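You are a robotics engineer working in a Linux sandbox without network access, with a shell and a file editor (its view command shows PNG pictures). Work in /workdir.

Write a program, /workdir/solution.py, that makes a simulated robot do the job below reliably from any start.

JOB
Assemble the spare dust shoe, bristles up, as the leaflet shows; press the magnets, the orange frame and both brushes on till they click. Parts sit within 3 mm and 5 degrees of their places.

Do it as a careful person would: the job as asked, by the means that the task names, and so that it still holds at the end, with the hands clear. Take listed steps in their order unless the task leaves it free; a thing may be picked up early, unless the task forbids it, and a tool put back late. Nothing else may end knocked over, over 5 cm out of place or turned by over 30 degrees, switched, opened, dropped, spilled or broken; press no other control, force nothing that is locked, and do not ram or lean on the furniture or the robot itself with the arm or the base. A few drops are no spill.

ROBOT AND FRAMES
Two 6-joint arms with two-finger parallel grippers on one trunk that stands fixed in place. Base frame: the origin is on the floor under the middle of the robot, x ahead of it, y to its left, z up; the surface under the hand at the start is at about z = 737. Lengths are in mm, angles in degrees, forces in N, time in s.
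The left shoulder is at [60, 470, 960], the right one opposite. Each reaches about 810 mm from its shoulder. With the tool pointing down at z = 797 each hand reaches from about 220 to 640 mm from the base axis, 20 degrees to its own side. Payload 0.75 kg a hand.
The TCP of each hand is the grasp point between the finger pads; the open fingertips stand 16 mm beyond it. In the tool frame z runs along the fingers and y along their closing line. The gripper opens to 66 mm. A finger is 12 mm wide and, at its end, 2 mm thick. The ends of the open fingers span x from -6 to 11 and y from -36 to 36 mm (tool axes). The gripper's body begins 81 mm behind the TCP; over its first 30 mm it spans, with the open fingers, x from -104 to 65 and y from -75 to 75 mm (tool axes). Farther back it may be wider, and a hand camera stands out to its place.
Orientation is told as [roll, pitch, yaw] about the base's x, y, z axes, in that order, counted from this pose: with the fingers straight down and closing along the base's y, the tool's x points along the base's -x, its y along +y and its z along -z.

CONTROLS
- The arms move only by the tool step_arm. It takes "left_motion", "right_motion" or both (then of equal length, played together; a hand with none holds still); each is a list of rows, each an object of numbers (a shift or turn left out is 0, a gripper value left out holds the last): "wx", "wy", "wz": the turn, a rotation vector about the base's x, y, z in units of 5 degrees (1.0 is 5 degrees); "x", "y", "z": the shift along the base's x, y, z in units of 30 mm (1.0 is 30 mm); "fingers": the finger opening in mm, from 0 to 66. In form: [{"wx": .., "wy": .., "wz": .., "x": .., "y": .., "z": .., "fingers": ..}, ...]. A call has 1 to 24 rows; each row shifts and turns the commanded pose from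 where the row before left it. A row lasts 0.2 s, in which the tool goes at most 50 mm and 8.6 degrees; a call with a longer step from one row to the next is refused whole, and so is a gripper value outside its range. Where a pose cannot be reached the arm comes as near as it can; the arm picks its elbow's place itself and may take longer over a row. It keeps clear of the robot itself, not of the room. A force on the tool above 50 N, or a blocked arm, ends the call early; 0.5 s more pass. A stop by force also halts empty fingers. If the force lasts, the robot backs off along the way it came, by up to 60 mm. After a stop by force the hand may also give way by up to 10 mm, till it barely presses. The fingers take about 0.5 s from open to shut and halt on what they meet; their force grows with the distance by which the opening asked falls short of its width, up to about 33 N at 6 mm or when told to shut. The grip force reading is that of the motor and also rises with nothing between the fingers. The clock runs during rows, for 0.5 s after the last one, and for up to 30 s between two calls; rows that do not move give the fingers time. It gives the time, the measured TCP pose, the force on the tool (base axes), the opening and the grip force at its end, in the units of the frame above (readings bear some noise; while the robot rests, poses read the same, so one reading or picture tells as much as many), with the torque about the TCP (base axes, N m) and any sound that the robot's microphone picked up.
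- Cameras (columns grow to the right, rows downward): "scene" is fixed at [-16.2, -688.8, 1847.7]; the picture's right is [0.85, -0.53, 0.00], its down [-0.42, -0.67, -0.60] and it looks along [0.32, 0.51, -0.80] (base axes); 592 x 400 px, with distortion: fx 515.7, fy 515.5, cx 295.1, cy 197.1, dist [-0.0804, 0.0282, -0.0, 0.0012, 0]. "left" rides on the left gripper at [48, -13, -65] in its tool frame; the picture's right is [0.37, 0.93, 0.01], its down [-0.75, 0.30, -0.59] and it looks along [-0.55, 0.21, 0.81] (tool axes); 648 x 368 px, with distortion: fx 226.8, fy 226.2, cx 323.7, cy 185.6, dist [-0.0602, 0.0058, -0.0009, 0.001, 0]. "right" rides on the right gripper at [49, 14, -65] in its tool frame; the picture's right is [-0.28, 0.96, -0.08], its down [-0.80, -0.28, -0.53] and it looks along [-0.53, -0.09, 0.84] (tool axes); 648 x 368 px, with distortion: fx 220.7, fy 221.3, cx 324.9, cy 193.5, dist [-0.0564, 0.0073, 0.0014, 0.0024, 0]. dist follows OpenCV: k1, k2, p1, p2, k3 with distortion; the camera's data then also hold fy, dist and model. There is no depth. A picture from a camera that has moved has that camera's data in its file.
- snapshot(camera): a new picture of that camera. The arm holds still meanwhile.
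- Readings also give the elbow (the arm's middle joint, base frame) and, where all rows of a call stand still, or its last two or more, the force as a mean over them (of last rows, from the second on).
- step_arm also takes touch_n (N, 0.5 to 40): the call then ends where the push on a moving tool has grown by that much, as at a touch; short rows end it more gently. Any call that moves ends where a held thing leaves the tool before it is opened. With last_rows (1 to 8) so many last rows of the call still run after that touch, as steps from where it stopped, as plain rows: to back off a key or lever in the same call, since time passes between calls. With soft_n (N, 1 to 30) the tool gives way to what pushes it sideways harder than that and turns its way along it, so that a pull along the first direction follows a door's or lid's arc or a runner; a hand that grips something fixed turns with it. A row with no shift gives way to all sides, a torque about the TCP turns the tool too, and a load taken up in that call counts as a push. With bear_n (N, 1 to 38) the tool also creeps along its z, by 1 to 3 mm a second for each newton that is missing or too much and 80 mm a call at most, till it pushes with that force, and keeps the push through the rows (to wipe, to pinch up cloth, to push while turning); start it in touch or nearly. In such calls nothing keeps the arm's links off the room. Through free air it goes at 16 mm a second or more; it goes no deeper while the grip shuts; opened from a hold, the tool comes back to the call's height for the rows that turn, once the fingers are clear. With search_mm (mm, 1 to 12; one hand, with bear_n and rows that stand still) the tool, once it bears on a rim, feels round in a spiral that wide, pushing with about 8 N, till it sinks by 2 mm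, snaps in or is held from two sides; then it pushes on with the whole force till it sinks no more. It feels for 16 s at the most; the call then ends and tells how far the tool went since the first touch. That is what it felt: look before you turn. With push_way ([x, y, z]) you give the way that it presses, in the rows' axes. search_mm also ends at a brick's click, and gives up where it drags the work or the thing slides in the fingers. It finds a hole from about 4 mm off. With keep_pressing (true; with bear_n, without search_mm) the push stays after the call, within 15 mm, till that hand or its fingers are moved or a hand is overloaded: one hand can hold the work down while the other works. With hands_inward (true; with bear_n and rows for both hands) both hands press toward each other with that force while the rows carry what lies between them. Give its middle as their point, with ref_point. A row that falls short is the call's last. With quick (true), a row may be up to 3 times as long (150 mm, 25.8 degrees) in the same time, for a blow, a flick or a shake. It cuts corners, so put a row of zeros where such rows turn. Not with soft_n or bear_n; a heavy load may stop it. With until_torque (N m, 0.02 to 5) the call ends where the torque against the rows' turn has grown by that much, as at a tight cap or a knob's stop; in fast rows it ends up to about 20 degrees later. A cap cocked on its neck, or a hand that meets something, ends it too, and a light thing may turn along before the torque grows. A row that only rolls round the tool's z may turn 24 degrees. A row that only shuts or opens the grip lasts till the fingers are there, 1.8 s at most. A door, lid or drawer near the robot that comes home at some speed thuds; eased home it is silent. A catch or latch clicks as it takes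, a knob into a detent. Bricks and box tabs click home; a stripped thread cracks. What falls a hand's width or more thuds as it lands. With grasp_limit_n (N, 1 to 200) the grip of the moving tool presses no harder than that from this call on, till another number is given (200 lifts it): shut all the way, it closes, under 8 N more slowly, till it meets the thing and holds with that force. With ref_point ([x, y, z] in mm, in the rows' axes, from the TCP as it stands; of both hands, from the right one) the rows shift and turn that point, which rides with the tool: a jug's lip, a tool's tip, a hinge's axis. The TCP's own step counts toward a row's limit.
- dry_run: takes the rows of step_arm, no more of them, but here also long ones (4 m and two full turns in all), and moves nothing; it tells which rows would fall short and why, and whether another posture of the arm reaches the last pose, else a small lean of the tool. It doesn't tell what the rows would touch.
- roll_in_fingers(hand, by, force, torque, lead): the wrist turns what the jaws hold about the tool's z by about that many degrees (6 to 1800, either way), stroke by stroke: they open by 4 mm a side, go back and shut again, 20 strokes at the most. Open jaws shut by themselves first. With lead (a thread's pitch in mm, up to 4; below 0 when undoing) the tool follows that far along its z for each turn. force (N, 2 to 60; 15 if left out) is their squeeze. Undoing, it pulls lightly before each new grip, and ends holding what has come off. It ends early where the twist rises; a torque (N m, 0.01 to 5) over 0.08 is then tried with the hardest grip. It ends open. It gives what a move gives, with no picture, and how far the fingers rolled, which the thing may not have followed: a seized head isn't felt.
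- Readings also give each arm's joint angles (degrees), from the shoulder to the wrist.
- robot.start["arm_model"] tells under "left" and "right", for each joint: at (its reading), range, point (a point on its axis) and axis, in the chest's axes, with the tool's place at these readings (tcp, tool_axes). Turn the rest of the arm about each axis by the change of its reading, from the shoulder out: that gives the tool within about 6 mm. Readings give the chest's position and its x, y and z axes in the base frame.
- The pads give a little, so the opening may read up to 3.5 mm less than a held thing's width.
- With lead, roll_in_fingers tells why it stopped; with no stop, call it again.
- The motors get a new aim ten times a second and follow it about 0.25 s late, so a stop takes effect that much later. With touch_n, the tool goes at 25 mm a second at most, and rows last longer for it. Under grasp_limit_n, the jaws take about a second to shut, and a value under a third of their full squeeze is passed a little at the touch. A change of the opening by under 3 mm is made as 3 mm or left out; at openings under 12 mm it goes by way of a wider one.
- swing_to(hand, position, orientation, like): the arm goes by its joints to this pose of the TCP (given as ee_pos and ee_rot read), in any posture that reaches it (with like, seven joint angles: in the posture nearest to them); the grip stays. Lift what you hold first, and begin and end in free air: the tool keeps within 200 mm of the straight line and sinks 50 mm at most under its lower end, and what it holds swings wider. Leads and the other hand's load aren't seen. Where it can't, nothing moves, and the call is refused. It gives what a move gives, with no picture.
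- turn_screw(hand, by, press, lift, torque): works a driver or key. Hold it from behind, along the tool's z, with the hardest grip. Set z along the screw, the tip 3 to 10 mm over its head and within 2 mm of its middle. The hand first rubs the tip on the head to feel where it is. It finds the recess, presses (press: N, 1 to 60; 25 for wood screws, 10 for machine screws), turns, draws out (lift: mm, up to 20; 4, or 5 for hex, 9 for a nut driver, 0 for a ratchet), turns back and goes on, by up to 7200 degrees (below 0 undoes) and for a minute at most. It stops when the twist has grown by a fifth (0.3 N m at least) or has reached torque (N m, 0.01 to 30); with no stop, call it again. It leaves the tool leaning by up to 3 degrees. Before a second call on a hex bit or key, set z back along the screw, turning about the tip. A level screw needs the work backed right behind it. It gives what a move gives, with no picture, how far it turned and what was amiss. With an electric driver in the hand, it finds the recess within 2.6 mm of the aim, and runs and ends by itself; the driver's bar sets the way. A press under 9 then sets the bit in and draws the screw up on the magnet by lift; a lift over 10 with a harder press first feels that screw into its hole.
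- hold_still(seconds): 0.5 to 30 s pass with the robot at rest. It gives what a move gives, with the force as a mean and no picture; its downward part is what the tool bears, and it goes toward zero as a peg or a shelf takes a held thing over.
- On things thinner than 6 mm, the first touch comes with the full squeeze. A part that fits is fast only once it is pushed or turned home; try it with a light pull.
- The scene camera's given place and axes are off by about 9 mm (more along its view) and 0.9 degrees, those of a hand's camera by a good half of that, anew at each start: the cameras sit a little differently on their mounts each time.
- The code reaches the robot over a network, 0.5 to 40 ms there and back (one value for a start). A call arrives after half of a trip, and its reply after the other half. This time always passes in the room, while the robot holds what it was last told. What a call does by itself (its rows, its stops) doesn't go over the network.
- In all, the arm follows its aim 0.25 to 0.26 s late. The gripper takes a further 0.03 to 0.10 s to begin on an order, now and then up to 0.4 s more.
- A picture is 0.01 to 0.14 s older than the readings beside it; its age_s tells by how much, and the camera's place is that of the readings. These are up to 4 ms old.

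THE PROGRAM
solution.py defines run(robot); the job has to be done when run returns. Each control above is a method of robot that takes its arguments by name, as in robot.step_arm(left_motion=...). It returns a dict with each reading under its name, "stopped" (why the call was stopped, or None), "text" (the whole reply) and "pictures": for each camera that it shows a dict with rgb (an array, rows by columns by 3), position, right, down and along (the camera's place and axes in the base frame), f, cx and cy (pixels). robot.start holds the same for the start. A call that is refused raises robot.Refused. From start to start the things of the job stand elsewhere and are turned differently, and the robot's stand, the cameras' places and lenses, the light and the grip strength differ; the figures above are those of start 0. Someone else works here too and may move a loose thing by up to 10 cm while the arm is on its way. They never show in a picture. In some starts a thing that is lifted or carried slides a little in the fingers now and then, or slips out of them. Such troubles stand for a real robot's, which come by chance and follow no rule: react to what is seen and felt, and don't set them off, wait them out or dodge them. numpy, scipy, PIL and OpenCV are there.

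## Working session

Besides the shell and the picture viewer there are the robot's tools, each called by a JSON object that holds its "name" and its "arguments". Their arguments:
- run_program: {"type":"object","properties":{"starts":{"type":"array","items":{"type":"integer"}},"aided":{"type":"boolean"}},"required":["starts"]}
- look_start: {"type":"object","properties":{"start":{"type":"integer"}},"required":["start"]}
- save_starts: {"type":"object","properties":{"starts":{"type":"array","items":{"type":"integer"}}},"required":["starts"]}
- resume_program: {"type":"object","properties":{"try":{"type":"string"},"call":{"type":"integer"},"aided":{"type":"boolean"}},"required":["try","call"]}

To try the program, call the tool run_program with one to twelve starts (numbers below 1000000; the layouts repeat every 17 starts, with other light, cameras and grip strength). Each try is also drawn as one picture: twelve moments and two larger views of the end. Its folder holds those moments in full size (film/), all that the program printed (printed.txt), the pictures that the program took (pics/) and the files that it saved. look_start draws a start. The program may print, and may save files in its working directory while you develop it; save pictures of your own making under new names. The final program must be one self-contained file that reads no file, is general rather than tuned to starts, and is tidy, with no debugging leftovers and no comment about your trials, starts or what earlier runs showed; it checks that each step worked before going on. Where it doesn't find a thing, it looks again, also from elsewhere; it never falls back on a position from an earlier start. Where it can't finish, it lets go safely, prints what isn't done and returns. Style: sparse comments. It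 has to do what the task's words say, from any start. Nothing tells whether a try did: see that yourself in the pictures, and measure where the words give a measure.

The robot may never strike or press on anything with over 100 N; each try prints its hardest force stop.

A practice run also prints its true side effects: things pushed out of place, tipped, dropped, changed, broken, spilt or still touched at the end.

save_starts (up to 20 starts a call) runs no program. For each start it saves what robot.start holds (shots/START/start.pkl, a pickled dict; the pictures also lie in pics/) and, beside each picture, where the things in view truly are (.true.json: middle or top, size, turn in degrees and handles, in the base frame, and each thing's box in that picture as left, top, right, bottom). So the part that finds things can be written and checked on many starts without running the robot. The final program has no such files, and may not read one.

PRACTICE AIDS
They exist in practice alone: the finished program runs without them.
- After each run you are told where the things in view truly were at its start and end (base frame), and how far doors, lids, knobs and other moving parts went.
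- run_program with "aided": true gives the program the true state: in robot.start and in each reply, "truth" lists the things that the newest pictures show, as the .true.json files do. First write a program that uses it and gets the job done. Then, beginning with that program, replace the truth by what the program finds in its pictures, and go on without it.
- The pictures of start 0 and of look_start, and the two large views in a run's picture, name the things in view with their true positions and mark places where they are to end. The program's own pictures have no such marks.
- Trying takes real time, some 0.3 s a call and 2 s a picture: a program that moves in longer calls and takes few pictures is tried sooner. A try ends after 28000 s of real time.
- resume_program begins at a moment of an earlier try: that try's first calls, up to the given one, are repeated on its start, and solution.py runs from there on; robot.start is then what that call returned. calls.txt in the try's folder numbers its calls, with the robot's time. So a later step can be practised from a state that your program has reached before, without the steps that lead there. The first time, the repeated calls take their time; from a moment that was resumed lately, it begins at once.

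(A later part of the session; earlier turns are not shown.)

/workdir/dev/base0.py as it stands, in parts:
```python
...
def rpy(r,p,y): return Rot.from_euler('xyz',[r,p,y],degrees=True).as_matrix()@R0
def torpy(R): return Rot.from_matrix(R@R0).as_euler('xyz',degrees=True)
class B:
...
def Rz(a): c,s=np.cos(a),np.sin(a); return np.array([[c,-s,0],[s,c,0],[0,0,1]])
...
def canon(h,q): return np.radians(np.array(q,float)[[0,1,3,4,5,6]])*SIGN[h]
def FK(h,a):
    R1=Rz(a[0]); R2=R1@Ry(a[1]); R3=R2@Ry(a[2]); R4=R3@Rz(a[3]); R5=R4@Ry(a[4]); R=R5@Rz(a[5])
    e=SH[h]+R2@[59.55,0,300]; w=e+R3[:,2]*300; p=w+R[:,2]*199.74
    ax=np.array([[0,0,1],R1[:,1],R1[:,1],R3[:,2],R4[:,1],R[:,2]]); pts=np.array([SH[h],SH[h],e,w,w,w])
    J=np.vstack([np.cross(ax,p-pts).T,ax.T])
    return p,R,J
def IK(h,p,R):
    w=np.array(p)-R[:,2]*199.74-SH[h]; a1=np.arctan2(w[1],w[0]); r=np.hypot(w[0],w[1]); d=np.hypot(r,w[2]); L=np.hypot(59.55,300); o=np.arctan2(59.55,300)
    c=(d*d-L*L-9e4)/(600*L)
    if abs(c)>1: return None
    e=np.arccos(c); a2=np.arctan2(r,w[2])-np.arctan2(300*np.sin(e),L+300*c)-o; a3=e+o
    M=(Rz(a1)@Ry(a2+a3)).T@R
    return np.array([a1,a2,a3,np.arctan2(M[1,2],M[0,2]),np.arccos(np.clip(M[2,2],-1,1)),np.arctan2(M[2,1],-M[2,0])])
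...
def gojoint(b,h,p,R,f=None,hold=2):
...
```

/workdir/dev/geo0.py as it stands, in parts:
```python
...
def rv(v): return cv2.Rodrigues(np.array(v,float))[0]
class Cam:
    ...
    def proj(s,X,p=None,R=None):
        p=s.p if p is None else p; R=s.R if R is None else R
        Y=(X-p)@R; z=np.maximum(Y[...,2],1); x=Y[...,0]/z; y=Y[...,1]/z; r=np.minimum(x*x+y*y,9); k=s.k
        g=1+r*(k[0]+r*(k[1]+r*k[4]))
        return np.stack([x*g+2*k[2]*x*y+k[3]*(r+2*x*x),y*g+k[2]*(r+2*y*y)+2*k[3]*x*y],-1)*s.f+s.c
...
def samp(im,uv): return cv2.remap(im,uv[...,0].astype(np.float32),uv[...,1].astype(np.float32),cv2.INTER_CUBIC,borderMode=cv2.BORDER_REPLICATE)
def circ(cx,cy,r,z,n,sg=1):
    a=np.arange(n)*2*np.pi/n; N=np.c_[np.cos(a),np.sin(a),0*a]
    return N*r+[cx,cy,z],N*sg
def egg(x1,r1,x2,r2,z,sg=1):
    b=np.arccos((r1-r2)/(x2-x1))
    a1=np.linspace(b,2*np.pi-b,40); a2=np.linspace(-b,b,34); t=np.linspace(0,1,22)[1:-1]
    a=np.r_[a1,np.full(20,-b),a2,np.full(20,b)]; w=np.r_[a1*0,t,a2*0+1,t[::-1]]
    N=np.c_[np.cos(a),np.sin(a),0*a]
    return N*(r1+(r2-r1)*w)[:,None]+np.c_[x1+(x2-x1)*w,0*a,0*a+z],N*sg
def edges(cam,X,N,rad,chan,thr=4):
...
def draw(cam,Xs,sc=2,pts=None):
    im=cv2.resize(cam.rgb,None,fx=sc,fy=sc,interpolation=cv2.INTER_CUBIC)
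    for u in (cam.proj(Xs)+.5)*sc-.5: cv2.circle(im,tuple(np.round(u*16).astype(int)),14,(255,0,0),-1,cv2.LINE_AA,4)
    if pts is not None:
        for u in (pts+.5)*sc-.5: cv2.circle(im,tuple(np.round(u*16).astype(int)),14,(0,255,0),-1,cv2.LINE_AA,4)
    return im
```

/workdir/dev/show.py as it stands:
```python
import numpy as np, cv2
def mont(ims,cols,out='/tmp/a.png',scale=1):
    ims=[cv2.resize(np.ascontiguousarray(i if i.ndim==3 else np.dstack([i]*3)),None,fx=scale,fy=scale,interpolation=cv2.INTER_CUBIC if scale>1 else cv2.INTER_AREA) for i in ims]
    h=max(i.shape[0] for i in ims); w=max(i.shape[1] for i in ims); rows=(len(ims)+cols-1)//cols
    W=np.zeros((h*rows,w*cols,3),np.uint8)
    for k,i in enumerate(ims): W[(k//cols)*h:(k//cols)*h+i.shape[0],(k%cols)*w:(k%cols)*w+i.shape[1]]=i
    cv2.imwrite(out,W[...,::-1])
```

View /tmp/a.png

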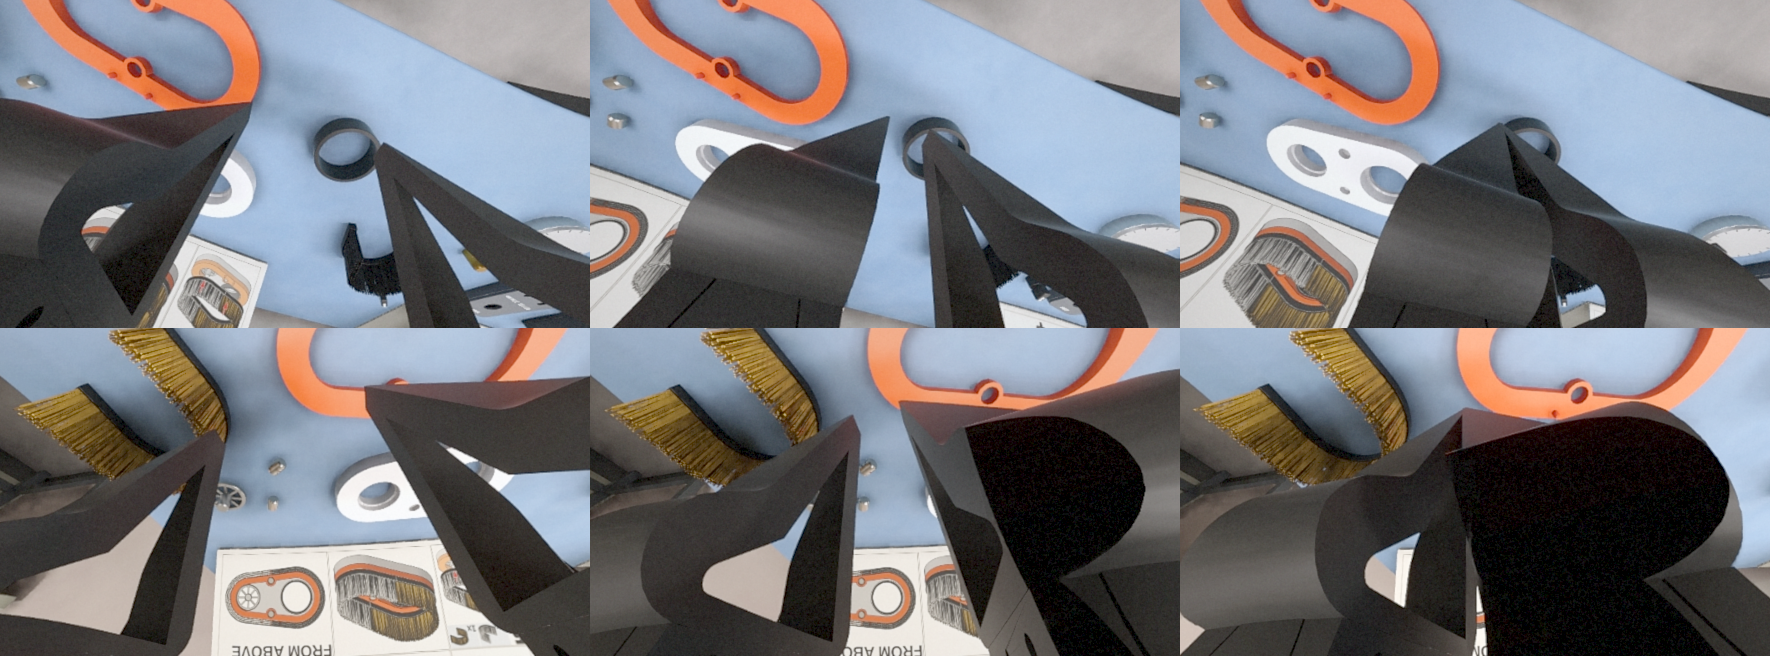

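```bash
cd /workdir/dev; cat > fitfing.py <<'EOF'
from geo0 import *
from scipy.sparse import lil_matrix
L=pickle.load(open('../runs/004_start1/log.pkl','rb'))
def toolcam(p,l,h):
    c=Cam(p); pt=np.array(l[h+'_ee_pos']); Rt=rpy(*l[h+'_ee_rot']); c.p=Rt.T@(c.p-pt); c.R=Rt.T@c.R; c.op=l[h+'_opening']; c.g=c.im.max(2); return c
G=[]
for h,ii in (('left',(5,0,1)),('right',(51,46,47))):
    cs=[toolcam(L[i][2]['pictures'][h],L[i][3],h) for i in ii]
    al=[toolcam(l[2]['pictures'][h],l[3],h) for l in L if l[1]==h]
    for c in cs: c.p=np.mean([a.p for a in al],0); c.R=Rot.from_matrix([a.R for a in al]).mean().as_matrix()
    G.append(cs)
for s in range(17):
    if s==1: continue
    d=pickle.load(open(f'../shots/{s}/start.pkl','rb'))
    for h in ('left','right'): G.append([toolcam(d['pictures'][h],d,h)])
def model(g,op):
    xa,xb,sa,sb,t,st,y0,sy,sa2=g; X=[];T=[];I=[]
    for sg in (-1,1):
        u=np.linspace(1.5,36,16); o=np.ones(16)
        X.append(np.c_[xa+sa2*u,sg*(op/2+y0+t+st*u),16-u]); T.append(np.c_[sa2*o,sg*st*o,-o]); I.append(np.c_[o,sg*o,0*o])
        u=np.linspace(1.5,55,16)
        X.append(np.c_[xb-sb*u,sg*(op/2+y0+sy*u),16-u]); T.append(np.c_[-sb*o,sg*sy*o,-o]); I.append(np.c_[-o,-sg*o,0*o])
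        u=np.linspace(.25,.75,4); o=np.ones(4)
        X.append(np.c_[xa+(xb-xa)*u,sg*(op/2+y0)*o,16*o]); T.append(np.c_[o,0*o,0*o]); I.append(np.c_[0*o,-sg*o,o*.2])
    return np.vstack(X),np.vstack(T),np.vstack(I)
g=np.array([4,-4,.3,.45,1.5,.33,0,0,.3])
def pose(c,x): return c.p+x[:3],rv(np.radians(x[3:6]))@c.R
def normals(c,x,g):
    X,T,I=model(g,c.op); P=pose(c,x); uv=c.proj(X,*P); t=c.proj(X+.1*T,*P)-uv; n=np.c_[t[:,1],-t[:,0]]; n/=np.linalg.norm(n,axis=1)[:,None]
    return uv,n*np.sign(((c.proj(X+.1*I,*P)-uv)*n).sum(1))[:,None]
def obs(c,x,rad):
    uv,n=normals(c,x,g); s=np.arange(-rad-2,rad+2.01,.25); P=samp(c.g,uv[:,None]+n[:,None]*s[None,:,None])
    gr=gaussian_filter1d(P,2.5,axis=1,order=1)*4; sc=gr*(np.roll(P,10,1)<65)/(np.roll(P,10,1)+15); sc[:,:10]=0; sc[:,-8:]=0
    i=sc.argmax(1).clip(9,len(s)-9); r=np.arange(len(i)); i=i-6+np.stack([gr[r,i+k] for k in range(-6,7)],1).argmax(1); a,b,cc=gr[r,i-1],gr[r,i],gr[r,i+1]
    d=s[i]+(.125*(a-cc)/np.minimum(a-2*b+cc,-1e-6)).clip(-.25,.25)
    return uv+n*d[:,None],n,(b>8)&(uv>4).all(1)&(uv<[644,364]).all(1)
M=np.zeros((len(G),6)); M0=M.copy(); M0[0]=[.4,-2.92,.4,.1,-.63,0]; M0[1]=[-12.8,-1.27,5.4,-.15,-.35,-.21]; M[:]=M0
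S=np.tile([5,3,5,.4,.4,.4],(len(G),1)); S[:2]=[.3,.3,1,.1,.1,.4]
for n_,rad in ((2,25),(2,15),(2,8),(2,4),(34,30),(34,20),(34,10),(34,5),(34,3),(34,2)):
    O=[[obs(c,M[k],rad) for c in cs] for k,cs in enumerate(G[:n_])]
    g0=g.copy()
    def res(k,gg,m): return np.concatenate([(((c.proj(model(gg,c.op)[0],*pose(c,m))-e)*n).sum(1))[o] for c,(e,n,o) in zip(G[k],O[k])])
    for it in range(6):
        H=np.zeros((9+6*n_,)*2); v=np.zeros(len(H)); E=[]
        for k in range(n_):
            x=np.r_[g,M[k]]; r=res(k,g,M[k]); J=np.array([(res(k,y[:9],y[9:])-r)*1e4 for y in x+np.eye(15)*1e-4]).T
            w=1/(1+(r/(rad/6))**2)/max(.5,rad/8)**2; ix=np.r_[:9,9+6*k:15+6*k]; H[np.ix_(ix,ix)]+=J.T@(J*w[:,None]); v[ix]+=J.T@(r*w)
            H[ix[9:],ix[9:]]+=1/S[k]**2; v[ix[9:]]+=(M[k]-M0[k])/S[k]**2; E.append(np.median(abs(r)))
        H[:9,:9]+=np.eye(9)*(1e9 if n_>2 and rad>8 else 1e-2)
        d=-np.linalg.solve(H,v); g=g+d[:9]; M[:n_]+=d[9:].reshape(-1,6)
    print(rad,np.round(g,4).tolist())
for k in range(len(G)): print(k,M[k],G[k][0].p+M[k,:3],'%.2f'%E[k],O[k][0][2].sum())
print(M.mean(0),M.std(0))
ims=[]
for k in (0,1,2,3,10,11):
    c=G[k][0]; c.p,c.R=pose(c,M[k]); ims.append(draw(c,model(g,c.op)[0],2)[100:500,350:950])
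mont(ims,3)
EOF
time python3 fitfing.py
```

```text
25 [8.6311, -0.4519, 0.3, 0.3956, 1.177, 0.4161, 0.0793, 0.1103, 0.2096]
15 [8.5418, -1.5805, 0.3, 0.3629, 1.6415, 0.439, 0.0049, 0.1017, 0.2015]
8 [8.5232, -1.4849, 0.3, 0.3605, 1.7267, 0.4426, -0.0078, 0.1006, 0.1995]
4 [8.4527, -1.4596, 0.3, 0.3582, 1.9155, 0.4396, -0.0165, 0.0999, 0.2009]
30 [8.4527, -1.4596, 0.3, 0.3582, 1.9155, 0.4396, -0.0165, 0.0999, 0.2009]
20 [8.4527, -1.4596, 0.3, 0.3582, 1.9155, 0.4396, -0.0165, 0.0999, 0.2009]
10 [8.4527, -1.4596, 0.3, 0.3582, 1.9155, 0.4396, -0.0165, 0.0999, 0.2009]
5 [8.4164, -1.3462, 0.3, 0.3574, 1.9982, 0.4333, -0.002, 0.0981, 0.2021]
3 [8.4005, -1.3354, 0.3, 0.3569, 2.0595, 0.4307, -0.0043, 0.098, 0.2032]
2 [8.3898, -1.3358, 0.3, 0.3568, 2.0892, 0.4305, -0.0035, 0.0979, 0.2032]
0 [ 0.19 -2.87  0.83  0.14 -0.58 -0.05] [ 46.44 -21.41 -66.43] 0.08 66
1 [-12.58  -1.24   5.22  -0.13  -0.33  -0.19] [ 36.75  11.75 -64.32] 0.10 57
2 [-3.07  4.28 -3.77 -0.19 -0.07 -0.36] [ 45.17  -8.61 -68.61] 0.09 70
3 [ 0.83  2.46 -0.42  0.3  -0.37  0.24] [ 48.9   15.96 -66.52] 0.08 71
4 [-8.77  7.98 13.13 -0.27 -0.09 -0.08] [ 39.58  -9.83 -52.46] 0.12 69
5 [-0.57  3.72  2.19 -0.05  0.04  0.02] [ 49.14  23.35 -62.7 ] 0.09 64
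6 [-3.87 -0.08 -2.66  0.1   0.07  0.06] [ 45.92  -6.94 -68.18] 0.08 70
7 [ 1.6   1.8  -0.27 -0.39  0.17  0.16] [ 49.78  19.42 -66.24] 0.08 58
8 [ 0.55 -5.22  7.76 -0.48  0.09 -0.03] [ 53.42 -17.98 -57.52] 0.11 70
9 [ 6.95 -1.66  2.15  0.12 -0.01 -0.09] [ 61.86  10.85 -68.84] 0.12 67
10 [-0.91  0.87  2.49 -0.14 -0.4  -0.09] [ 52.    -9.37 -65.92] 0.07 72
11 [-6.17 -0.46  5.51 -0.07 -0.18  0.07] [ 39.69  15.55 -60.36] 0.08 64
12 [-4.01 -0.27 -2.68 -0.23  0.05  0.55] [ 51.51 -17.51 -70.12] 0.10 69
13 [ 7.09 -2.91  8.87  0.04  0.22  0.45] [ 63.84   5.73 -59.36] 0.11 67
14 [-3.65 -3.65  3.01 -0.04  0.28 -0.2 ] [ 43.59  -9.7  -62.38] 0.10 71
15 [ 7.18  3.55 -4.8  -0.02 -0.03  0.26] [ 64.2   11.59 -74.29] 0.07 72
16 [ 2.55  0.81 -5.9   0.17  0.29 -0.68] [ 54.24 -11.39 -69.38] 0.10 72
17 [-3.71  0.27  4.6  -0.21  0.1  -0.38] [ 48.35  20.06 -64.73] 0.13 65
18 [-6.49  1.6  11.09 -0.56 -0.46  0.12] [ 41.91  -5.11 -53.81] 0.08 71
19 [ 2.91  2.74  8.16 -0.2  -0.23 -0.3 ] [ 56.99  11.95 -58.47] 0.08 71
20 [-0.99  2.93 -1.13 -0.07  0.26 -0.54] [ 49.85  -9.96 -66.51] 0.11 72
21 [ 5.35  7.11 -6.35  0.03  0.35 -0.51] [ 57.82  15.48 -74.74] 0.11 67
22 [-0.13  1.44 -1.87  0.23 -0.12 -0.76] [ 47.42 -17.55 -65.79] 0.07 72
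23 [-0.56  4.18  0.43  0.2  -0.1  -0.12] [ 48.24  12.56 -66.47] 0.07 69
24 [-2.83 -3.99  4.04  0.56 -0.29 -0.41] [ 40.57 -21.42 -58.89] 0.07 69
25 [ 4.65 -1.25 -2.6  -0.32 -0.07  0.37] [ 56.73  17.59 -69.7 ] 0.10 72
26 [-3.65  2.73  0.77 -0.58 -0.51 -0.21] [ 47.73  -8.22 -64.13] 0.07 70
27 [ 1.42  0.03  2.14 -0.59 -0.    0.33] [ 55.81   8.87 -63.97] 0.09 72
28 [ 0.52  3.81 -4.17  0.37  0.31  0.08] [ 52.82 -13.5  -69.44] 0.09 71
29 [-2.04  5.25 -5.83 -0.14 -0.18 -0.32] [ 47.84  22.25 -70.41] 0.11 63
30 [-2.65 -2.7   8.07 -0.37 -0.28 -0.2 ] [ 50.83 -21.05 -57.32] 0.09 71
31 [ 8.65  0.67  2.57 -0.07  0.66 -0.16] [ 64.42  12.61 -67.89] 0.09 72
32 [-2.23  2.88 -5.07 -0.07 -0.28 -0.37] [ 46.52  -6.42 -69.3 ] 0.08 68
33 [ 3.21  7.35 -6.55  0.26 -0.1  -0.17] [ 50.11  22.99 -75.67] 0.11 63
[-0.45  1.24  1.15 -0.08 -0.05 -0.1 ] [4.61 3.23 5.18 0.27 0.27 0.31]
real	0m8.257s
user	0m7.873s
sys	0m0.527s
```

View /tmp/a.png

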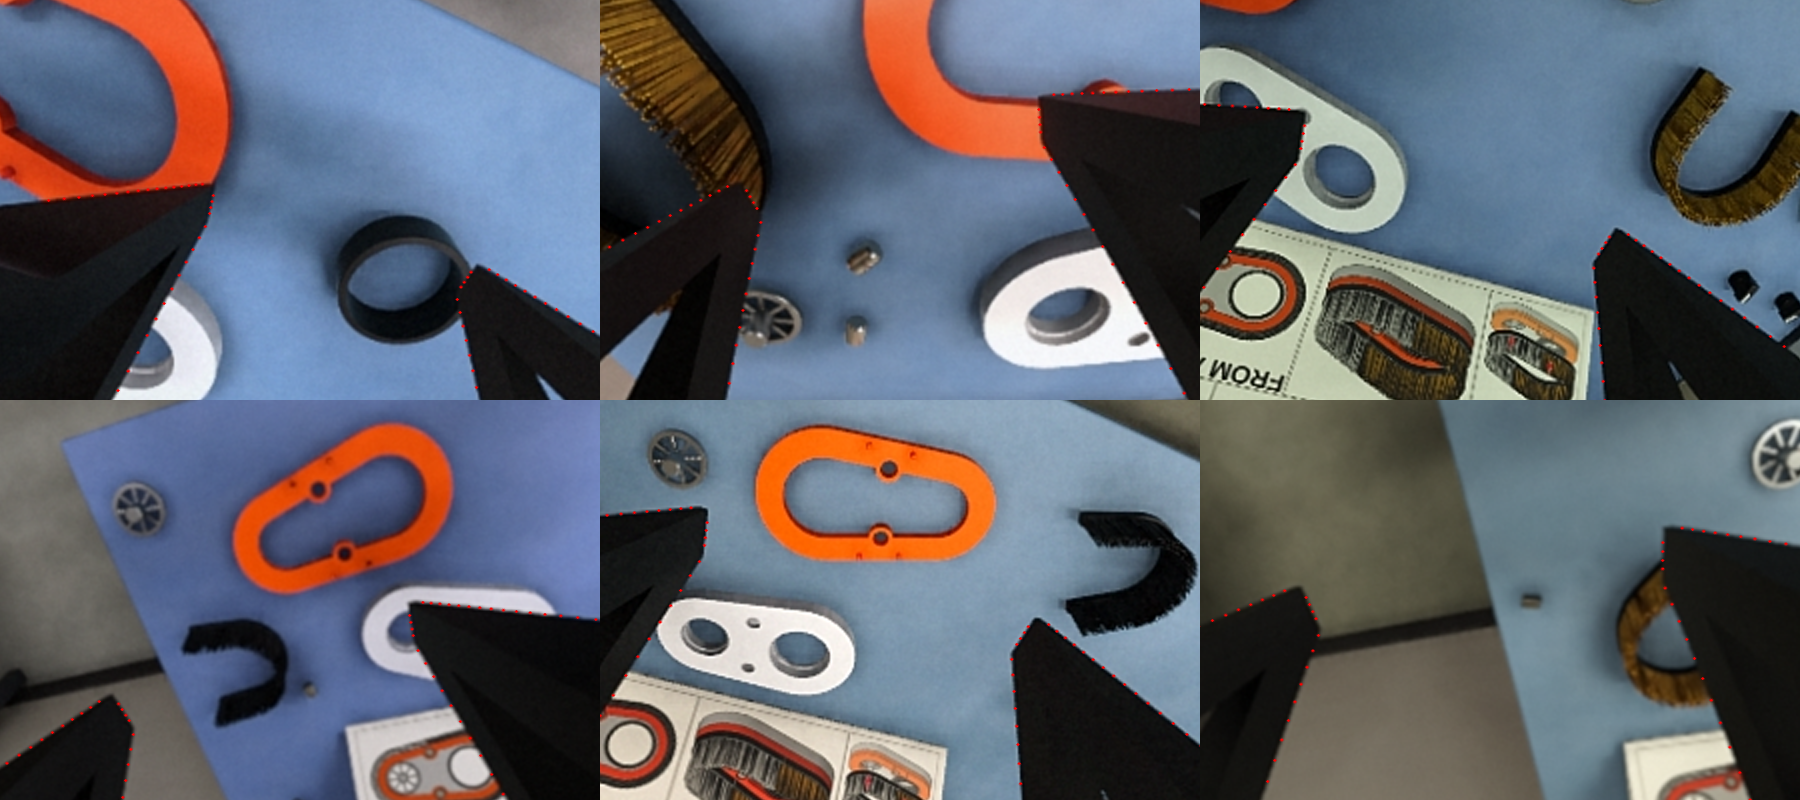

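```bash
cd /workdir; cat dev/base0.py > solution.py; cat >> solution.py <<'EOF'
def run(robot):
    b=B(robot); rng=np.random.default_rng(0); out=[]
    T={t['name']:t for t in robot.start['truth']}
    z0=T['dust shoe body']['foot_top_z'][0]
    gojoint(b,'right',np.array([330,-430,1000.]),rpy(0,0,0))
    h='left'
    def rec(tag): out.append((tag,b.cmd[h],{k:v for k,v in b.last.items() if k not in('pictures','truth')}))
    def row(p,R,hold=0,**kw):
        pa,Rb=b.cmd[h]; d=(p-pa)/30; w=np.degrees(Rot.from_matrix(R@Rb.T).as_rotvec())/5
        b.last=robot.step_arm(left_motion=[dict(zip(('x','y','z','wx','wy','wz'),map(float,[*d,*w])))]+[{'x':0}]*hold,**kw); b.cmd[h]=(p,R)
    gojoint(b,h,np.array([400,100,830.]),rpy(0,0,0),f=0)
    a=IK(h,*b.cmd[h]); sg=np.array([1,1,-1,1,1,1])
    for d in [1]*20+[-1]*30+[1]*30:
        a=a+np.radians(.12)*d*sg; row(*FK(h,a)[:2]); rec('ramp')
    for k in range(4): b.last=robot.hold_still(seconds=2); rec('ramp')
    for k in range(40):
        row(*FK(h,a+np.radians(rng.uniform(-1.5,1.5,6)))[:2]); rec('rand')
    gojoint(b,h,np.array([450,200,z0+40.]),rpy(0,0,0))
    for k in range(22):
        row(b.cmd[h][0]-[0,0,3],b.cmd[h][1],2); rec('press')
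        if b.last['left_contact_force'][2]>35 or b.last['stopped']: break
    for k in range(k+1):
        row(b.cmd[h][0]+[0,0,3],b.cmd[h][1],2); rec('press')
    for n in (5,15,30):
        b.last=robot.step_arm(left_motion=[{'x':0}]*15,bear_n=n); rec('bear'); print(b.last['text'])
        b.last=robot.step_arm(left_motion=[{'x':0}]*2); rec('bear')
    b.last=robot.step_arm(left_motion=[{'z':1}]); rec('bear')
    b.last=robot.step_arm(left_motion=[{'z':-.2}]*10,touch_n=5); rec('bear'); print(b.last['text'])
    b.last=robot.step_arm(left_motion=[{'z':1}]); rec('bear')
    pickle.dump(out,open('out.pkl','wb'))
EOF
```

```text
(no output)
```

{"name": "run_program", "arguments": {"starts": [1], "aided": true}}

```text
start 1: the program ran to its end; ended at 163 s after 171 calls; force stops 0; side effects: none; picture: runs/005_start1/film.png
truly, at the start (base frame, mm): dust shoe body middle [450.0, 79.0, 741.0], turned -91.0 degrees; spindle collar middle [362.0, 233.0, 744.0], turned -103.0 degrees; hose grille middle [422.0, -123.0, 744.0], turned 21.0 degrees; magnet plug middle [394.0, -57.0, 740.0], turned -61.0 degrees; magnet plug middle [442.0, -77.0, 740.0], turned 155.0 degrees; brush frame middle [324.0, 57.0, 742.0], turned -100.0 degrees; wide brush middle [328.0, -127.0, 756.0], turned -169.0 degrees; narrow brush middle [495.0, 342.0, 756.0], turned 9.0 degrees; leaflet middle [656.0, -1.0, 866.0], turned -101.0 degrees
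truly, at the end (base frame, mm): dust shoe body middle [450.0, 79.0, 741.0], turned -91.0 degrees; spindle collar middle [362.0, 233.0, 744.0], turned -103.0 degrees; hose grille middle [422.0, -123.0, 744.0], turned 21.0 degrees; magnet plug middle [394.0, -57.0, 740.0], turned -61.0 degrees; magnet plug middle [442.0, -77.0, 740.0], turned 155.0 degrees; brush frame middle [324.0, 57.0, 742.0], turned -100.0 degrees; wide brush middle [328.0, -127.0, 756.0], turned -169.0 degrees; narrow brush middle [495.0, 342.0, 756.0], turned 9.0 degrees; crank handle middle [456.0, 460.0, 745.0], turned -147.0 degrees; selector knob middle [593.0, 415.0, 746.0], turned -56.0 degrees; leaflet middle [656.0, -1.0, 866.0], turned -101.0 degrees; selector knob middle [531.0, 486.0, 746.0], turned -79.0 degrees; jog wheel middle [392.0, 496.0, 746.0], turned -57.0 degrees; front shell middle [487.0, 587.0, 741.0], turned -107.0 degrees
5.3, 200.8, 749.6]
left_ee_rot: [-0.5, 0.0, -0.2]
left_contact_force: [-8.3, 5.4, 18.8]
left_mean force: [-8.02, 4.81, 16.8]
left_ft_torque: [0.12, 0.05, 0.04]
left_opening: 0.0
left_grasp_force: 19.1
left_joint angles: [34.8, 41.3, 0.0, 89.7, 0.6, 48.8, 34.1]
left_elbow: [259.1, 331.9, 1145.9]
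right_ee_pos: [330.6, -428.4, 1003.4]
right_ee_rot: [0.7, 0.2, 0.0]
right_contact_force: [6.6, 1.7, 2.8]
right_mean force: [6.88, 2.01, 2.22]
right_ft_torque: [-0.08, 0.04, -0.09]
right_opening: 66.0
right_grasp_force: 0.0
right_joint angles: [8.2, -14.9, 0.0, 116.9, 0.7, 78.2, 8.0]
right_elbow: [40.9, -473.1, 1264.9]
left joints allow a turn about the tool's z of: [210.0, -140.0]
chest position: [-0.5, -0.0, 960.0]
chest axes: [[1.0, 0.0, 0.0004], [0.0, 1.0, 0.0], [-0.0004, 0.0, 1.0]]
time: 159.6
left_ee_pos: [445.5, 200.8, 749.4]
left_ee_rot: [-0.5, 0.0, -0.2]
left_contact_force: [-16.3, 11.7, 32.6]
left_mean force: [-16.62, 10.83, 31.81]
left_ft_torque: [0.22, 0.21, 0.08]
left_opening: 0.0
left_grasp_force: 20.0
left_joint angles: [34.7, 41.3, 0.0, 89.7, 0.6, 48.7, 34.1]
left_elbow: [259.8, 332.1, 1146.0]
right_ee_pos: [330.6, -428.4, 1003.4]
right_ee_rot: [0.7, 0.2, 0.0]
right_contact_force: [6.5, 2.4, 1.9]
right_mean force: [6.79, 2.2, 2.15]
right_ft_torque: [-0.08, 0.08, -0.09]
right_opening: 66.0
right_grasp_force: 0.1
right_joint angles: [8.2, -14.9, 0.0, 116.9, 0.7, 78.2, 8.0]
right_elbow: [40.9, -473.1, 1264.9]
left joints allow a turn about the tool's z of: [210.0, -140.0]
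chest position: [-0.7, -0.1, 960.1]
chest axes: [[1.0, 0.0, 0.0008], [0.0, 1.0, 0.0], [-0.0008, 0.0, 1.0]]
time: 162.6
left_ee_pos: [444.0, 201.3, 750.0]
left_ee_rot: [-0.3, 0.4, -0.2]
left_contact_force: [-2.9, 2.0, 0.5]
left_ft_torque: [-0.06, -0.04, 0.04]
left_opening: 0.0
left_grasp_force: 19.3
left_joint angles: [34.8, 41.3, 0.0, 89.6, 0.7, 49.3, 34.1]
left_elbow: [259.0, 332.1, 1146.0]
right_ee_pos: [330.6, -428.4, 1003.4]
right_ee_rot: [0.7, 0.2, 0.0]
right_contact_force: [1.3, 0.8, 0.7]
right_ft_torque: [-0.07, 0.11, -0.07]
right_opening: 66.0
right_grasp_force: 0.0
right_joint angles: [8.2, -14.9, 0.0, 116.9, 0.7, 78.2, 8.0]
right_elbow: [40.9, -473.1, 1264.9]
left joints allow a turn about the tool's z of: [210.0, -140.0]
chest position: [0.0, 0.1, 960.1]
chest axes: [[1.0, 0.0, 0.0], [0.0, 1.0, 0.0], [0.0, 0.0, 1.0]]
stopped in row 4 (left hand): the force on the tool changed by as much as was asked; the commanded pose now lies on the row's line, as far along as the tool got
```

```bash
cd /workdir/dev; python3 -c "import matplotlib; print(matplotlib.__version__)"; cat > plotresp.py <<'EOF'
from geo0 import *
O=pickle.load(open('../runs/005_start1/out.pkl','rb'))
h='left'
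def dat(tag):
    o=[k for k in O if k[0]==tag]
    return np.degrees([IK(h,*k[1]) for k in o]),np.degrees([(IK(h,k[2]['left_ee_pos'],rpy(*k[2]['left_ee_rot']))+canon(h,k[2]['left_joint angles']))/2 for k in o]),o
c,a,o=dat('ramp'); c2,a2,o2=dat('rand')
ims=[]
for j in range(6):
    im=np.full((400,400,3),255,np.uint8); m=c[-1,j]-(1.2 if j!=2 else -1.2)
    P=lambda x,y:(int(200+(x-m)*65),int(200-(y-m)*65))
    for k in range(-3,4): cv2.line(im,P(m+k,m-4),P(m+k,m+4),(220,220,220)); cv2.line(im,P(m-4,m+k),P(m+4,m+k),(220,220,220))
    cv2.line(im,P(m-4,m-4),P(m+4,m+4),(0,0,0))
    for k in range(1,len(c)): cv2.line(im,P(c[k-1,j],a[k-1,j]),P(c[k,j],a[k,j]),(255,0,0))
    for k in range(len(c2)): cv2.circle(im,P(c2[k,j],a2[k,j]),2,(0,0,255) if a2[k,j]>a2[k-1,j]+.1 else (0,180,0) if a2[k,j]<a2[k-1,j]-.1 else (150,150,150),-1)
    ims.append(im)
mont(ims,3)
E=np.radians(np.vstack([c-a,c2-a2])); A=np.radians(np.vstack([a,a2]))
T=np.array([FK(h,q)[2].T@np.r_[np.array(k[2]['left_contact_force'])/1000,k[2]['left_ft_torque']] for q,k in zip(A,o+o2)])
print([np.polyfit(E[:,j],T[:,j],1).round(2) for j in range(6)],[np.corrcoef(E[:,j],T[:,j])[0,1].round(2) for j in range(6)])
c,a,o=dat('press')
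for k,cc,aa in zip(o,c,a): print(k[1][0][2],k[2]['left_ee_pos'],k[2]['left_ee_rot'],k[2]['left_contact_force'],cc-aa,FK(h,np.radians(aa))[2].T@np.r_[np.array(k[2]['left_contact_force'])/1000,k[2]['left_ft_torque']])
for k in O:
    if k[0]=='bear': print(k[2]['time'],k[2]['left_ee_pos'],k[2]['left_ee_rot'],k[2]['left_contact_force'])
EOF
python3 plotresp.py | awk 'NR<4 || NR%2==0 || NR>44'
```

```text
[array([-39.97,  -0.06]), array([-10.95,   0.4 ]), array([-298.29,   -9.84]), array([-32.23,   0.2 ]), array([104.02,  -1.65]), array([-17.17,  -0.09])] [np.float64(-0.53), np.float64(-0.13), np.float64(-0.9), np.float64(-0.6), np.float64(0.2), np.float64(-0.79)]
771.0 [444.4, 200.9, 768.2] [-0.2, 0.4, -0.2] [6.3, -5.2, -1.5] [ 0.12  0.29 -1.3   0.5   0.75 -0.39] [-0.21 -0.77 -2.71 -0.13 -1.54 -0.09]
768.0 [444.8, 200.6, 767.8] [-0.3, 0.2, -0.2] [4.5, -4.0, -0.5] [ 0.13  0.64 -1.37  0.48  0.68 -0.42] [-0.26 -0.77 -2.05 -0.12 -1.05 -0.07]
765.0 [445.7, 199.9, 767.6] [-0.5, 0.0, -0.2] [0.8, -0.4, 2.1] [ 0.12  0.98 -1.34  0.51  0.6  -0.45] [ 0.13 -1.04 -0.72  0.02 -0.06 -0.07]
759.0 [446.3, 199.4, 763.9] [-0.6, -0.2, -0.3] [0.4, -0.9, 2.7] [ 0.13  1.22 -1.33  0.5   0.61 -0.53] [-0.17 -1.37 -0.9  -0.09 -0.11 -0.07]
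753.0 [446.8, 199.4, 758.3] [-0.7, -0.3, -0.3] [0.8, -2.7, 3.5] [ 0.11  1.32 -1.36  0.52  0.66 -0.57] [-0.78 -1.99 -1.57 -0.26 -0.34 -0.05]
747.0 [445.7, 200.1, 751.1] [-0.6, -0.1, -0.3] [-1.5, 1.2, 2.3] [ 0.1   1.26 -1.57  0.54  0.72 -0.59] [ 0.14 -0.65  0.26  0.01  0.41 -0.08]
741.0 [445.5, 200.2, 749.8] [-0.5, -0.1, -0.3] [-3.3, 2.0, 9.9] [ 0.12  1.83 -1.63  0.49  0.13 -0.53] [-0.07 -3.67 -0.55  0.01  0.93 -0.05]
735.0 [445.6, 200.2, 749.6] [-0.6, -0.1, -0.3] [-6.8, 5.2, 19.6] [ 0.1   2.59 -1.73  0.54 -0.45 -0.59] [ 0.2  -7.05 -0.7   0.07  2.05 -0.03]
729.0 [445.8, 200.2, 749.5] [-0.6, -0.2, -0.3] [-12.7, 7.2, 29.4] [ 0.11  3.37 -1.86  0.5  -1.06 -0.56] [ -0.62 -10.29  -0.45  -0.21   3.35  -0.03]
723.0 [445.9, 200.2, 749.4] [-0.6, -0.2, -0.3] [-14.0, 9.3, 36.8] [ 0.1   4.15 -1.98  0.5  -1.66 -0.56] [ -0.1  -13.07  -1.01  -0.06   4.01  -0.09]
729.0 [445.9, 200.2, 749.4] [-0.6, -0.2, -0.3] [-9.9, 6.9, 30.0] [ 0.1   3.36 -1.85  0.5  -1.01 -0.56] [  0.05 -11.6   -2.07   0.02   2.34  -0.06]
735.0 [445.7, 200.2, 749.5] [-0.6, -0.1, -0.2] [-9.7, 6.1, 24.0] [ 0.1   2.58 -1.72  0.59 -0.45 -0.54] [-0.21 -8.89 -0.94 -0.07  2.24 -0.06]
741.0 [445.6, 200.2, 749.7] [-0.6, -0.1, -0.2] [-3.7, 2.5, 12.7] [ 0.1   1.84 -1.65  0.59  0.17 -0.54] [-0.02 -5.04 -1.13  0.05  0.87 -0.01]
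747.0 [445.5, 200.2, 749.8] [-0.6, -0.1, -0.2] [1.1, -1.7, 2.7] [ 0.11  1.09 -1.6   0.59  0.87 -0.54] [-0.3  -1.74 -1.43 -0.14 -0.45 -0.06]
753.0 [443.5, 201.5, 749.8] [-0.2, 0.5, -0.2] [3.7, -3.5, -1.8] [ 0.11  0.34 -1.54  0.6   0.85 -0.54] [-0.27 -0.28 -1.65 -0.17 -1.07 -0.08]
759.0 [441.8, 202.6, 751.6] [0.1, 1.0, -0.2] [6.2, -4.5, -5.6] [ 0.1  -0.13 -1.53  0.62  0.77 -0.55] [ 0.03  0.94 -1.85 -0.08 -1.62 -0.09]
765.0 [442.1, 202.6, 757.3] [0.1, 0.9, -0.2] [7.4, -5.0, -5.4] [ 0.11 -0.2  -1.55  0.58  0.9  -0.52] [ 0.14  0.62 -2.37 -0.05 -1.89 -0.07]
771.0 [441.9, 202.5, 763.2] [0.1, 1.0, -0.2] [6.3, -4.5, -5.7] [ 0.11 -0.21 -1.56  0.61  0.82 -0.54] [ 0.05  1.02 -1.83 -0.07 -1.68 -0.08]
150.8 [445.2, 200.8, 749.7] [-0.5, 0.1, -0.2] [-4.1, 2.3, 9.5]
155.2 [445.3, 200.8, 749.6] [-0.5, 0.0, -0.2] [-8.3, 5.4, 18.8]
159.6 [445.5, 200.8, 749.4] [-0.5, 0.0, -0.2] [-16.3, 11.7, 32.6]
161.2 [442.0, 202.8, 749.9] [0.1, 1.1, -0.2] [1.7, -1.0, -3.7]
163.3 [441.7, 202.8, 771.8] [0.2, 1.1, -0.2] [2.6, -2.0, -4.0]Traceback (most recent call last):
  File "<string>", line 1, in <module>
    import matplotlib; print(matplotlib.__version__)
    ^^^^^^^^^^^^^^^^^
ModuleNotFoundError: No module named 'matplotlib'
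```

View /tmp/a.png

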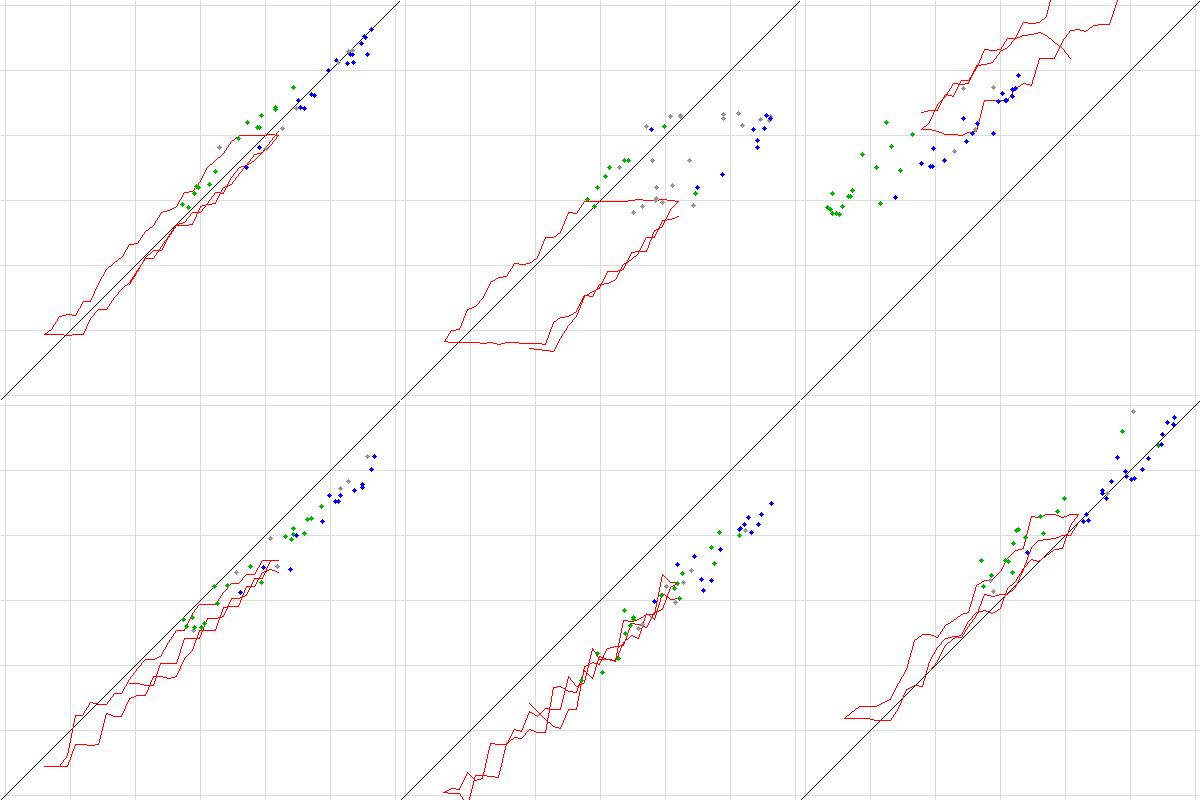

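```bash
cd /workdir/dev; python3 -c "
from geo0 import *
O=pickle.load(open('../runs/005_start1/out.pkl','rb'))
o=[k for k in O if k[0]=='ramp']
for i in list(range(0,3))+list(range(66,84)):
    k=o[i]; print(k[2]['time'],np.array(k[2]['left_ee_pos'])-k[1][0],np.array(k[2]['left_ee_rot'])-torpy(k[1][1]),k[2]['left_joint angles'],k[2]['left_contact_force'],k[2]['chest position'])
"; sed -n 20,26p ../runs/005_start1/calls.txt
```

```text
10.9 [-3.25 -0.57  5.39] [-0.56 -0.3  -0.15] [47.5, 37.0, 0.0, 78.5, 0.1, 64.0, 47.3] [1.8, -1.8, 2.7] [0.1, 0.3, 960.1]
11.6 [-3.3   0.06  5.27] [-0.72 -0.3   0.  ] [47.3, 37.0, 0.0, 78.6, 0.1, 63.9, 47.1] [0.2, -2.4, 3.2] [0.1, 0.3, 960.1]
12.3 [-3.05  0.28  5.65] [-0.99 -0.31  0.05] [47.1, 37.0, 0.0, 78.7, 0.1, 63.8, 46.9] [0.3, -0.6, 2.9] [0.1, 0.3, 960.1]
58.2 [-6.7   3.23  0.78] [-0.53  0.47  0.26] [46.6, 37.6, 0.0, 79.0, 0.0, 64.2, 46.4] [-7.4, 5.9, 1.5] [0.1, 0.3, 960.1]
58.9 [-7.04  3.24  0.16] [-0.29  0.56 -0.09] [46.6, 37.8, 0.0, 78.8, -0.3, 64.5, 46.1] [-5.3, 4.9, 1.6] [0.1, 0.3, 960.1]
59.6 [-6.67  2.94  0.74] [-0.46  0.36  0.06] [46.4, 37.8, 0.0, 78.8, -0.4, 64.4, 46.1] [-6.5, 5.8, 2.4] [0.1, 0.3, 960.1]
60.4 [-7.3   2.93  0.42] [-0.22  0.35 -0.09] [46.4, 38.0, 0.0, 78.6, -0.7, 64.8, 46.1] [-8.8, 8.0, 1.0] [0.1, 0.3, 960.1]
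61.1 [-7.12  2.93  1.  ] [-0.38  0.34  0.16] [46.3, 38.0, 0.0, 78.6, -0.7, 64.7, 46.1] [-6.3, 4.4, 2.2] [0.1, 0.3, 960.1]
61.8 [-7.34  2.71  0.98] [-0.54  0.33  0.2 ] [46.1, 38.1, 0.0, 78.6, -0.7, 64.7, 46.0] [-6.9, 5.7, 2.5] [0.1, 0.3, 960.1]
62.5 [-7.76  2.4   0.55] [-0.31  0.32 -0.15] [46.1, 38.3, 0.0, 78.3, -1.1, 65.0, 45.7] [-9.3, 8.6, 1.3] [0.1, 0.3, 960.1]
63.2 [-6.68  2.68  1.23] [-0.47  0.31 -0.2 ] [45.9, 38.4, 0.0, 78.1, -1.1, 65.1, 45.4] [-6.2, 5.5, 1.8] [0.1, 0.3, 960.1]
63.9 [-6.9   2.36  1.  ] [-0.63  0.29 -0.15] [45.7, 38.5, 0.0, 78.1, -1.1, 65.1, 45.3] [-8.3, 8.2, 1.4] [0.1, 0.3, 960.1]
64.6 [-7.21  2.64  0.58] [-0.29  0.38 -0.2 ] [45.7, 38.7, 0.0, 77.9, -1.4, 65.4, 45.3] [-8.8, 8.8, -0.4] [0.1, 0.3, 960.1]
65.4 [-7.42  2.61  0.75] [-0.45  0.37  0.05] [45.5, 38.7, 0.0, 77.9, -1.4, 65.3, 45.2] [-7.3, 6.5, 0.7] [0.1, 0.3, 960.1]
66.1 [-7.62  2.77  0.42] [-0.22  0.45 -0.01] [45.5, 39.0, 0.0, 77.7, -1.6, 65.7, 45.2] [-9.0, 8.6, 1.4] [0.1, 0.3, 960.1]
66.8 [-7.43  2.54  0.9 ] [-0.38  0.34  0.14] [45.3, 39.0, 0.0, 77.7, -1.6, 65.6, 45.2] [-7.0, 5.6, 2.0] [0.1, 0.3, 960.1]
67.5 [-7.43  2.5   0.77] [-0.54  0.42  0.19] [45.2, 39.0, 0.0, 77.7, -1.6, 65.6, 45.0] [-7.3, 5.6, 1.5] [0.1, 0.3, 960.1]
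70.0 [-7.43  2.5   0.77] [-0.54  0.42  0.19] [45.2, 39.0, 0.0, 77.7, -1.6, 65.6, 45.0] [-7.0, 6.0, 1.7] [0.1, 0.3, 960.1]
72.5 [-7.43  2.5   0.77] [-0.54  0.42  0.19] [45.2, 39.0, 0.0, 77.7, -1.6, 65.6, 45.0] [-7.5, 6.0, 1.8] [0.1, 0.3, 960.1]
75.0 [-7.43  2.5   0.77] [-0.54  0.42  0.19] [45.2, 39.0, 0.0, 77.7, -1.6, 65.6, 45.0] [-7.5, 5.7, 2.0] [0.1, 0.3, 960.1]
77.5 [-7.43  2.5   0.77] [-0.54  0.42  0.19] [45.2, 39.0, 0.0, 77.7, -1.6, 65.6, 45.0] [-7.7, 6.9, 2.8] [0.1, 0.3, 960.1]
20 22.4 s step_arm
21 23.1 s step_arm
22 23.8 s step_arm
23 24.6 s step_arm
24 25.3 s step_arm
25 26.1 s step_arm
26 26.8 s step_arm
```

```bash
cd /workdir/dev; cat > cal1.py <<'EOF'
from geo0 import *
L=pickle.load(open('../runs/004_start1/log.pkl','rb'))
CAL={'left':([.51,.36,-.6,-1.12,1.03,-.13],[.38,-2.92,.53,.09,-.63,.01]),'right':([.29,.14,.14,-1.05,-.22,-1.75],[-12.8,-1.27,5.52,-.15,-.35,-.21])}
MO={}
for h in CAL:
    P=[];Q=[]
    for l in L:
        if l[1]==h: c=Cam(l[2]['pictures'][h]); Rt=rpy(*l[3][h+'_ee_rot']); P.append(Rt.T@(c.p-l[3][h+'_ee_pos'])); Q.append(Rt.T@c.R)
    MO[h]=np.mean(P,0),Rot.from_matrix(Q).mean().as_matrix()
C=pickle.load(open('/tmp/cams.pkl','rb'))
def cam(i):
    h=L[i][1]; c=Cam(L[i][2]['pictures'][h]); mp,mR=MO[h]; a=IK(h,c.p-c.R@mR.T@mp,c.R@mR.T); o,m=map(np.array,CAL[h])
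    p,R,_=FK(h,a+np.radians(o)); c.p=p+R@(mp+m[:3]); c.R=R@rv(np.radians(m[3:]))@mR
    if i in C: c.p,c.R=C[i]
    return c
S=.9737; Z0=749.2-16*S
EOF
cat > fitframe.py <<'EOF'
from cal1 import *
cams=[cam(i) for i,l in enumerate(L) if l[0]=='brush frame']
Rb=Rz(np.radians(-100)); pb=np.array([324,57,Z0])-Rb@[39.5*S,0,0]
def model(g,c):
    r1,r2,h,ro,ri=g
    parts=[egg(0,52,88,43,0),egg(0,r1,88,r2,0,-1)]+[circ(46,y,r,0,20,sg) for y in(28,-28) for r,sg in((ro,1),(ri,-1))]
    X=np.vstack([p[0] for p in parts]); N=np.vstack([p[1] for p in parts])
    if not hasattr(c,'far'): c.far=((Rb.T@(c.p-pb)/S-X)*N).sum(1)<0
    X[:,2]=h*c.far
    return S*X@Rb.T+pb,N@Rb.T
g=np.array([33,24,10,10,6.4])
for c in cams: c.bias=0; c.ch=255*(c.im[...,0]-c.im[...,2])/(c.im[...,0]+c.im[...,2]+60)
def fitcam(c,rad):
    X,N=model(g,c); e,n,o=edges(c,X,N,rad,c.ch,15); c.obs=(e,n,o)
    def f(x): return np.r_[(((c.proj(X,c.p+x[:3],rv(x[3:6]/100)@c.R)-e)*n).sum(1)+x[6])[o],x[6]*(1 if rad<3 else 30),x[2:5]*rad]
    r=least_squares(f,np.zeros(7),loss='cauchy',f_scale=rad/6); c.p=c.p+r.x[:3]; c.R=rv(r.x[3:6]/100)@c.R; c.bias=r.x[6]; c.err=np.median(abs(r.fun))
for rad in (8,8,5,4,3,2,2,2,2):
    for c in cams: fitcam(c,rad)
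    A=np.zeros((5,5)); bb=np.zeros(5)
    for c in cams:
        e,n,o=c.obs
        def f(x): return (((c.proj(model(g+x[7:],c)[0],c.p+x[:3],rv(x[3:6]/100)@c.R)-e)*n).sum(1)+c.bias+x[6])[o]
        r=f(np.zeros(12)); J=np.array([(f(np.eye(12)[k]*1e-3)-r)*1e3 for k in range(12)]).T; w=1/(1+(r/(rad/6))**2)
        H=J.T@(J*w[:,None])+np.eye(12)*1e-4; v=J.T@(r*w); K=H[7:,:7]@np.linalg.inv(H[:7,:7]); A+=H[7:,7:]-K@H[:7,7:]; bb+=v[7:]-K@v[:7]
    g=g-np.linalg.solve(A,bb)
print(g,[(round(c.err,2),round(c.bias,2)) for c in cams])
def rect(c,z,x0,x1,y0,y1,k,Rb=Rb,pb=pb):
    y,x=np.mgrid[y0:y1:1/k,x0:x1:1/k]; im=samp(c.rgb,c.proj(S*np.dstack([x,y,0*x+z])@Rb.T+pb))
    im=np.dstack([cv2.normalize(im[...,0].clip(np.percentile(im[...,0],50)-70,255),None,0,255,cv2.NORM_MINMAX)]*3)
    im[::10*k,::2]=(0,255,0); im[::2,::10*k]=(0,255,0); return im
for c in cams[::2]: print(Rb.T@(c.p-pb)/S)
mont([rect(c,g[2],20,80,-50,55,5) for c in cams[::2]],6)
EOF
python3 fitframe.py
```

```text
[31.9  22.82  7.29  9.5   5.89] [(np.float64(0.16), np.float64(0.31)), (np.float64(0.16), np.float64(0.55)), (np.float64(0.16), np.float64(0.35)), (np.float64(0.2), np.float64(0.52)), (np.float64(0.13), np.float64(0.16)), (np.float64(0.21), np.float64(0.37)), (np.float64(0.17), np.float64(0.2)), (np.float64(0.16), np.float64(0.42)), (np.float64(0.16), np.float64(0.45)), (np.float64(0.13), np.float64(0.74)), (np.float64(0.18), np.float64(0.3)), (np.float64(0.15), np.float64(0.39))]
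[ 16.66 -37.72 178.87]
[  4.94 -33.38 171.37]
[-16.54  12.17 162.53]
[ 89.19  21.44 163.17]
[ 56.29 -33.31 148.04]
[ 52.59 -22.57 149.99]
```

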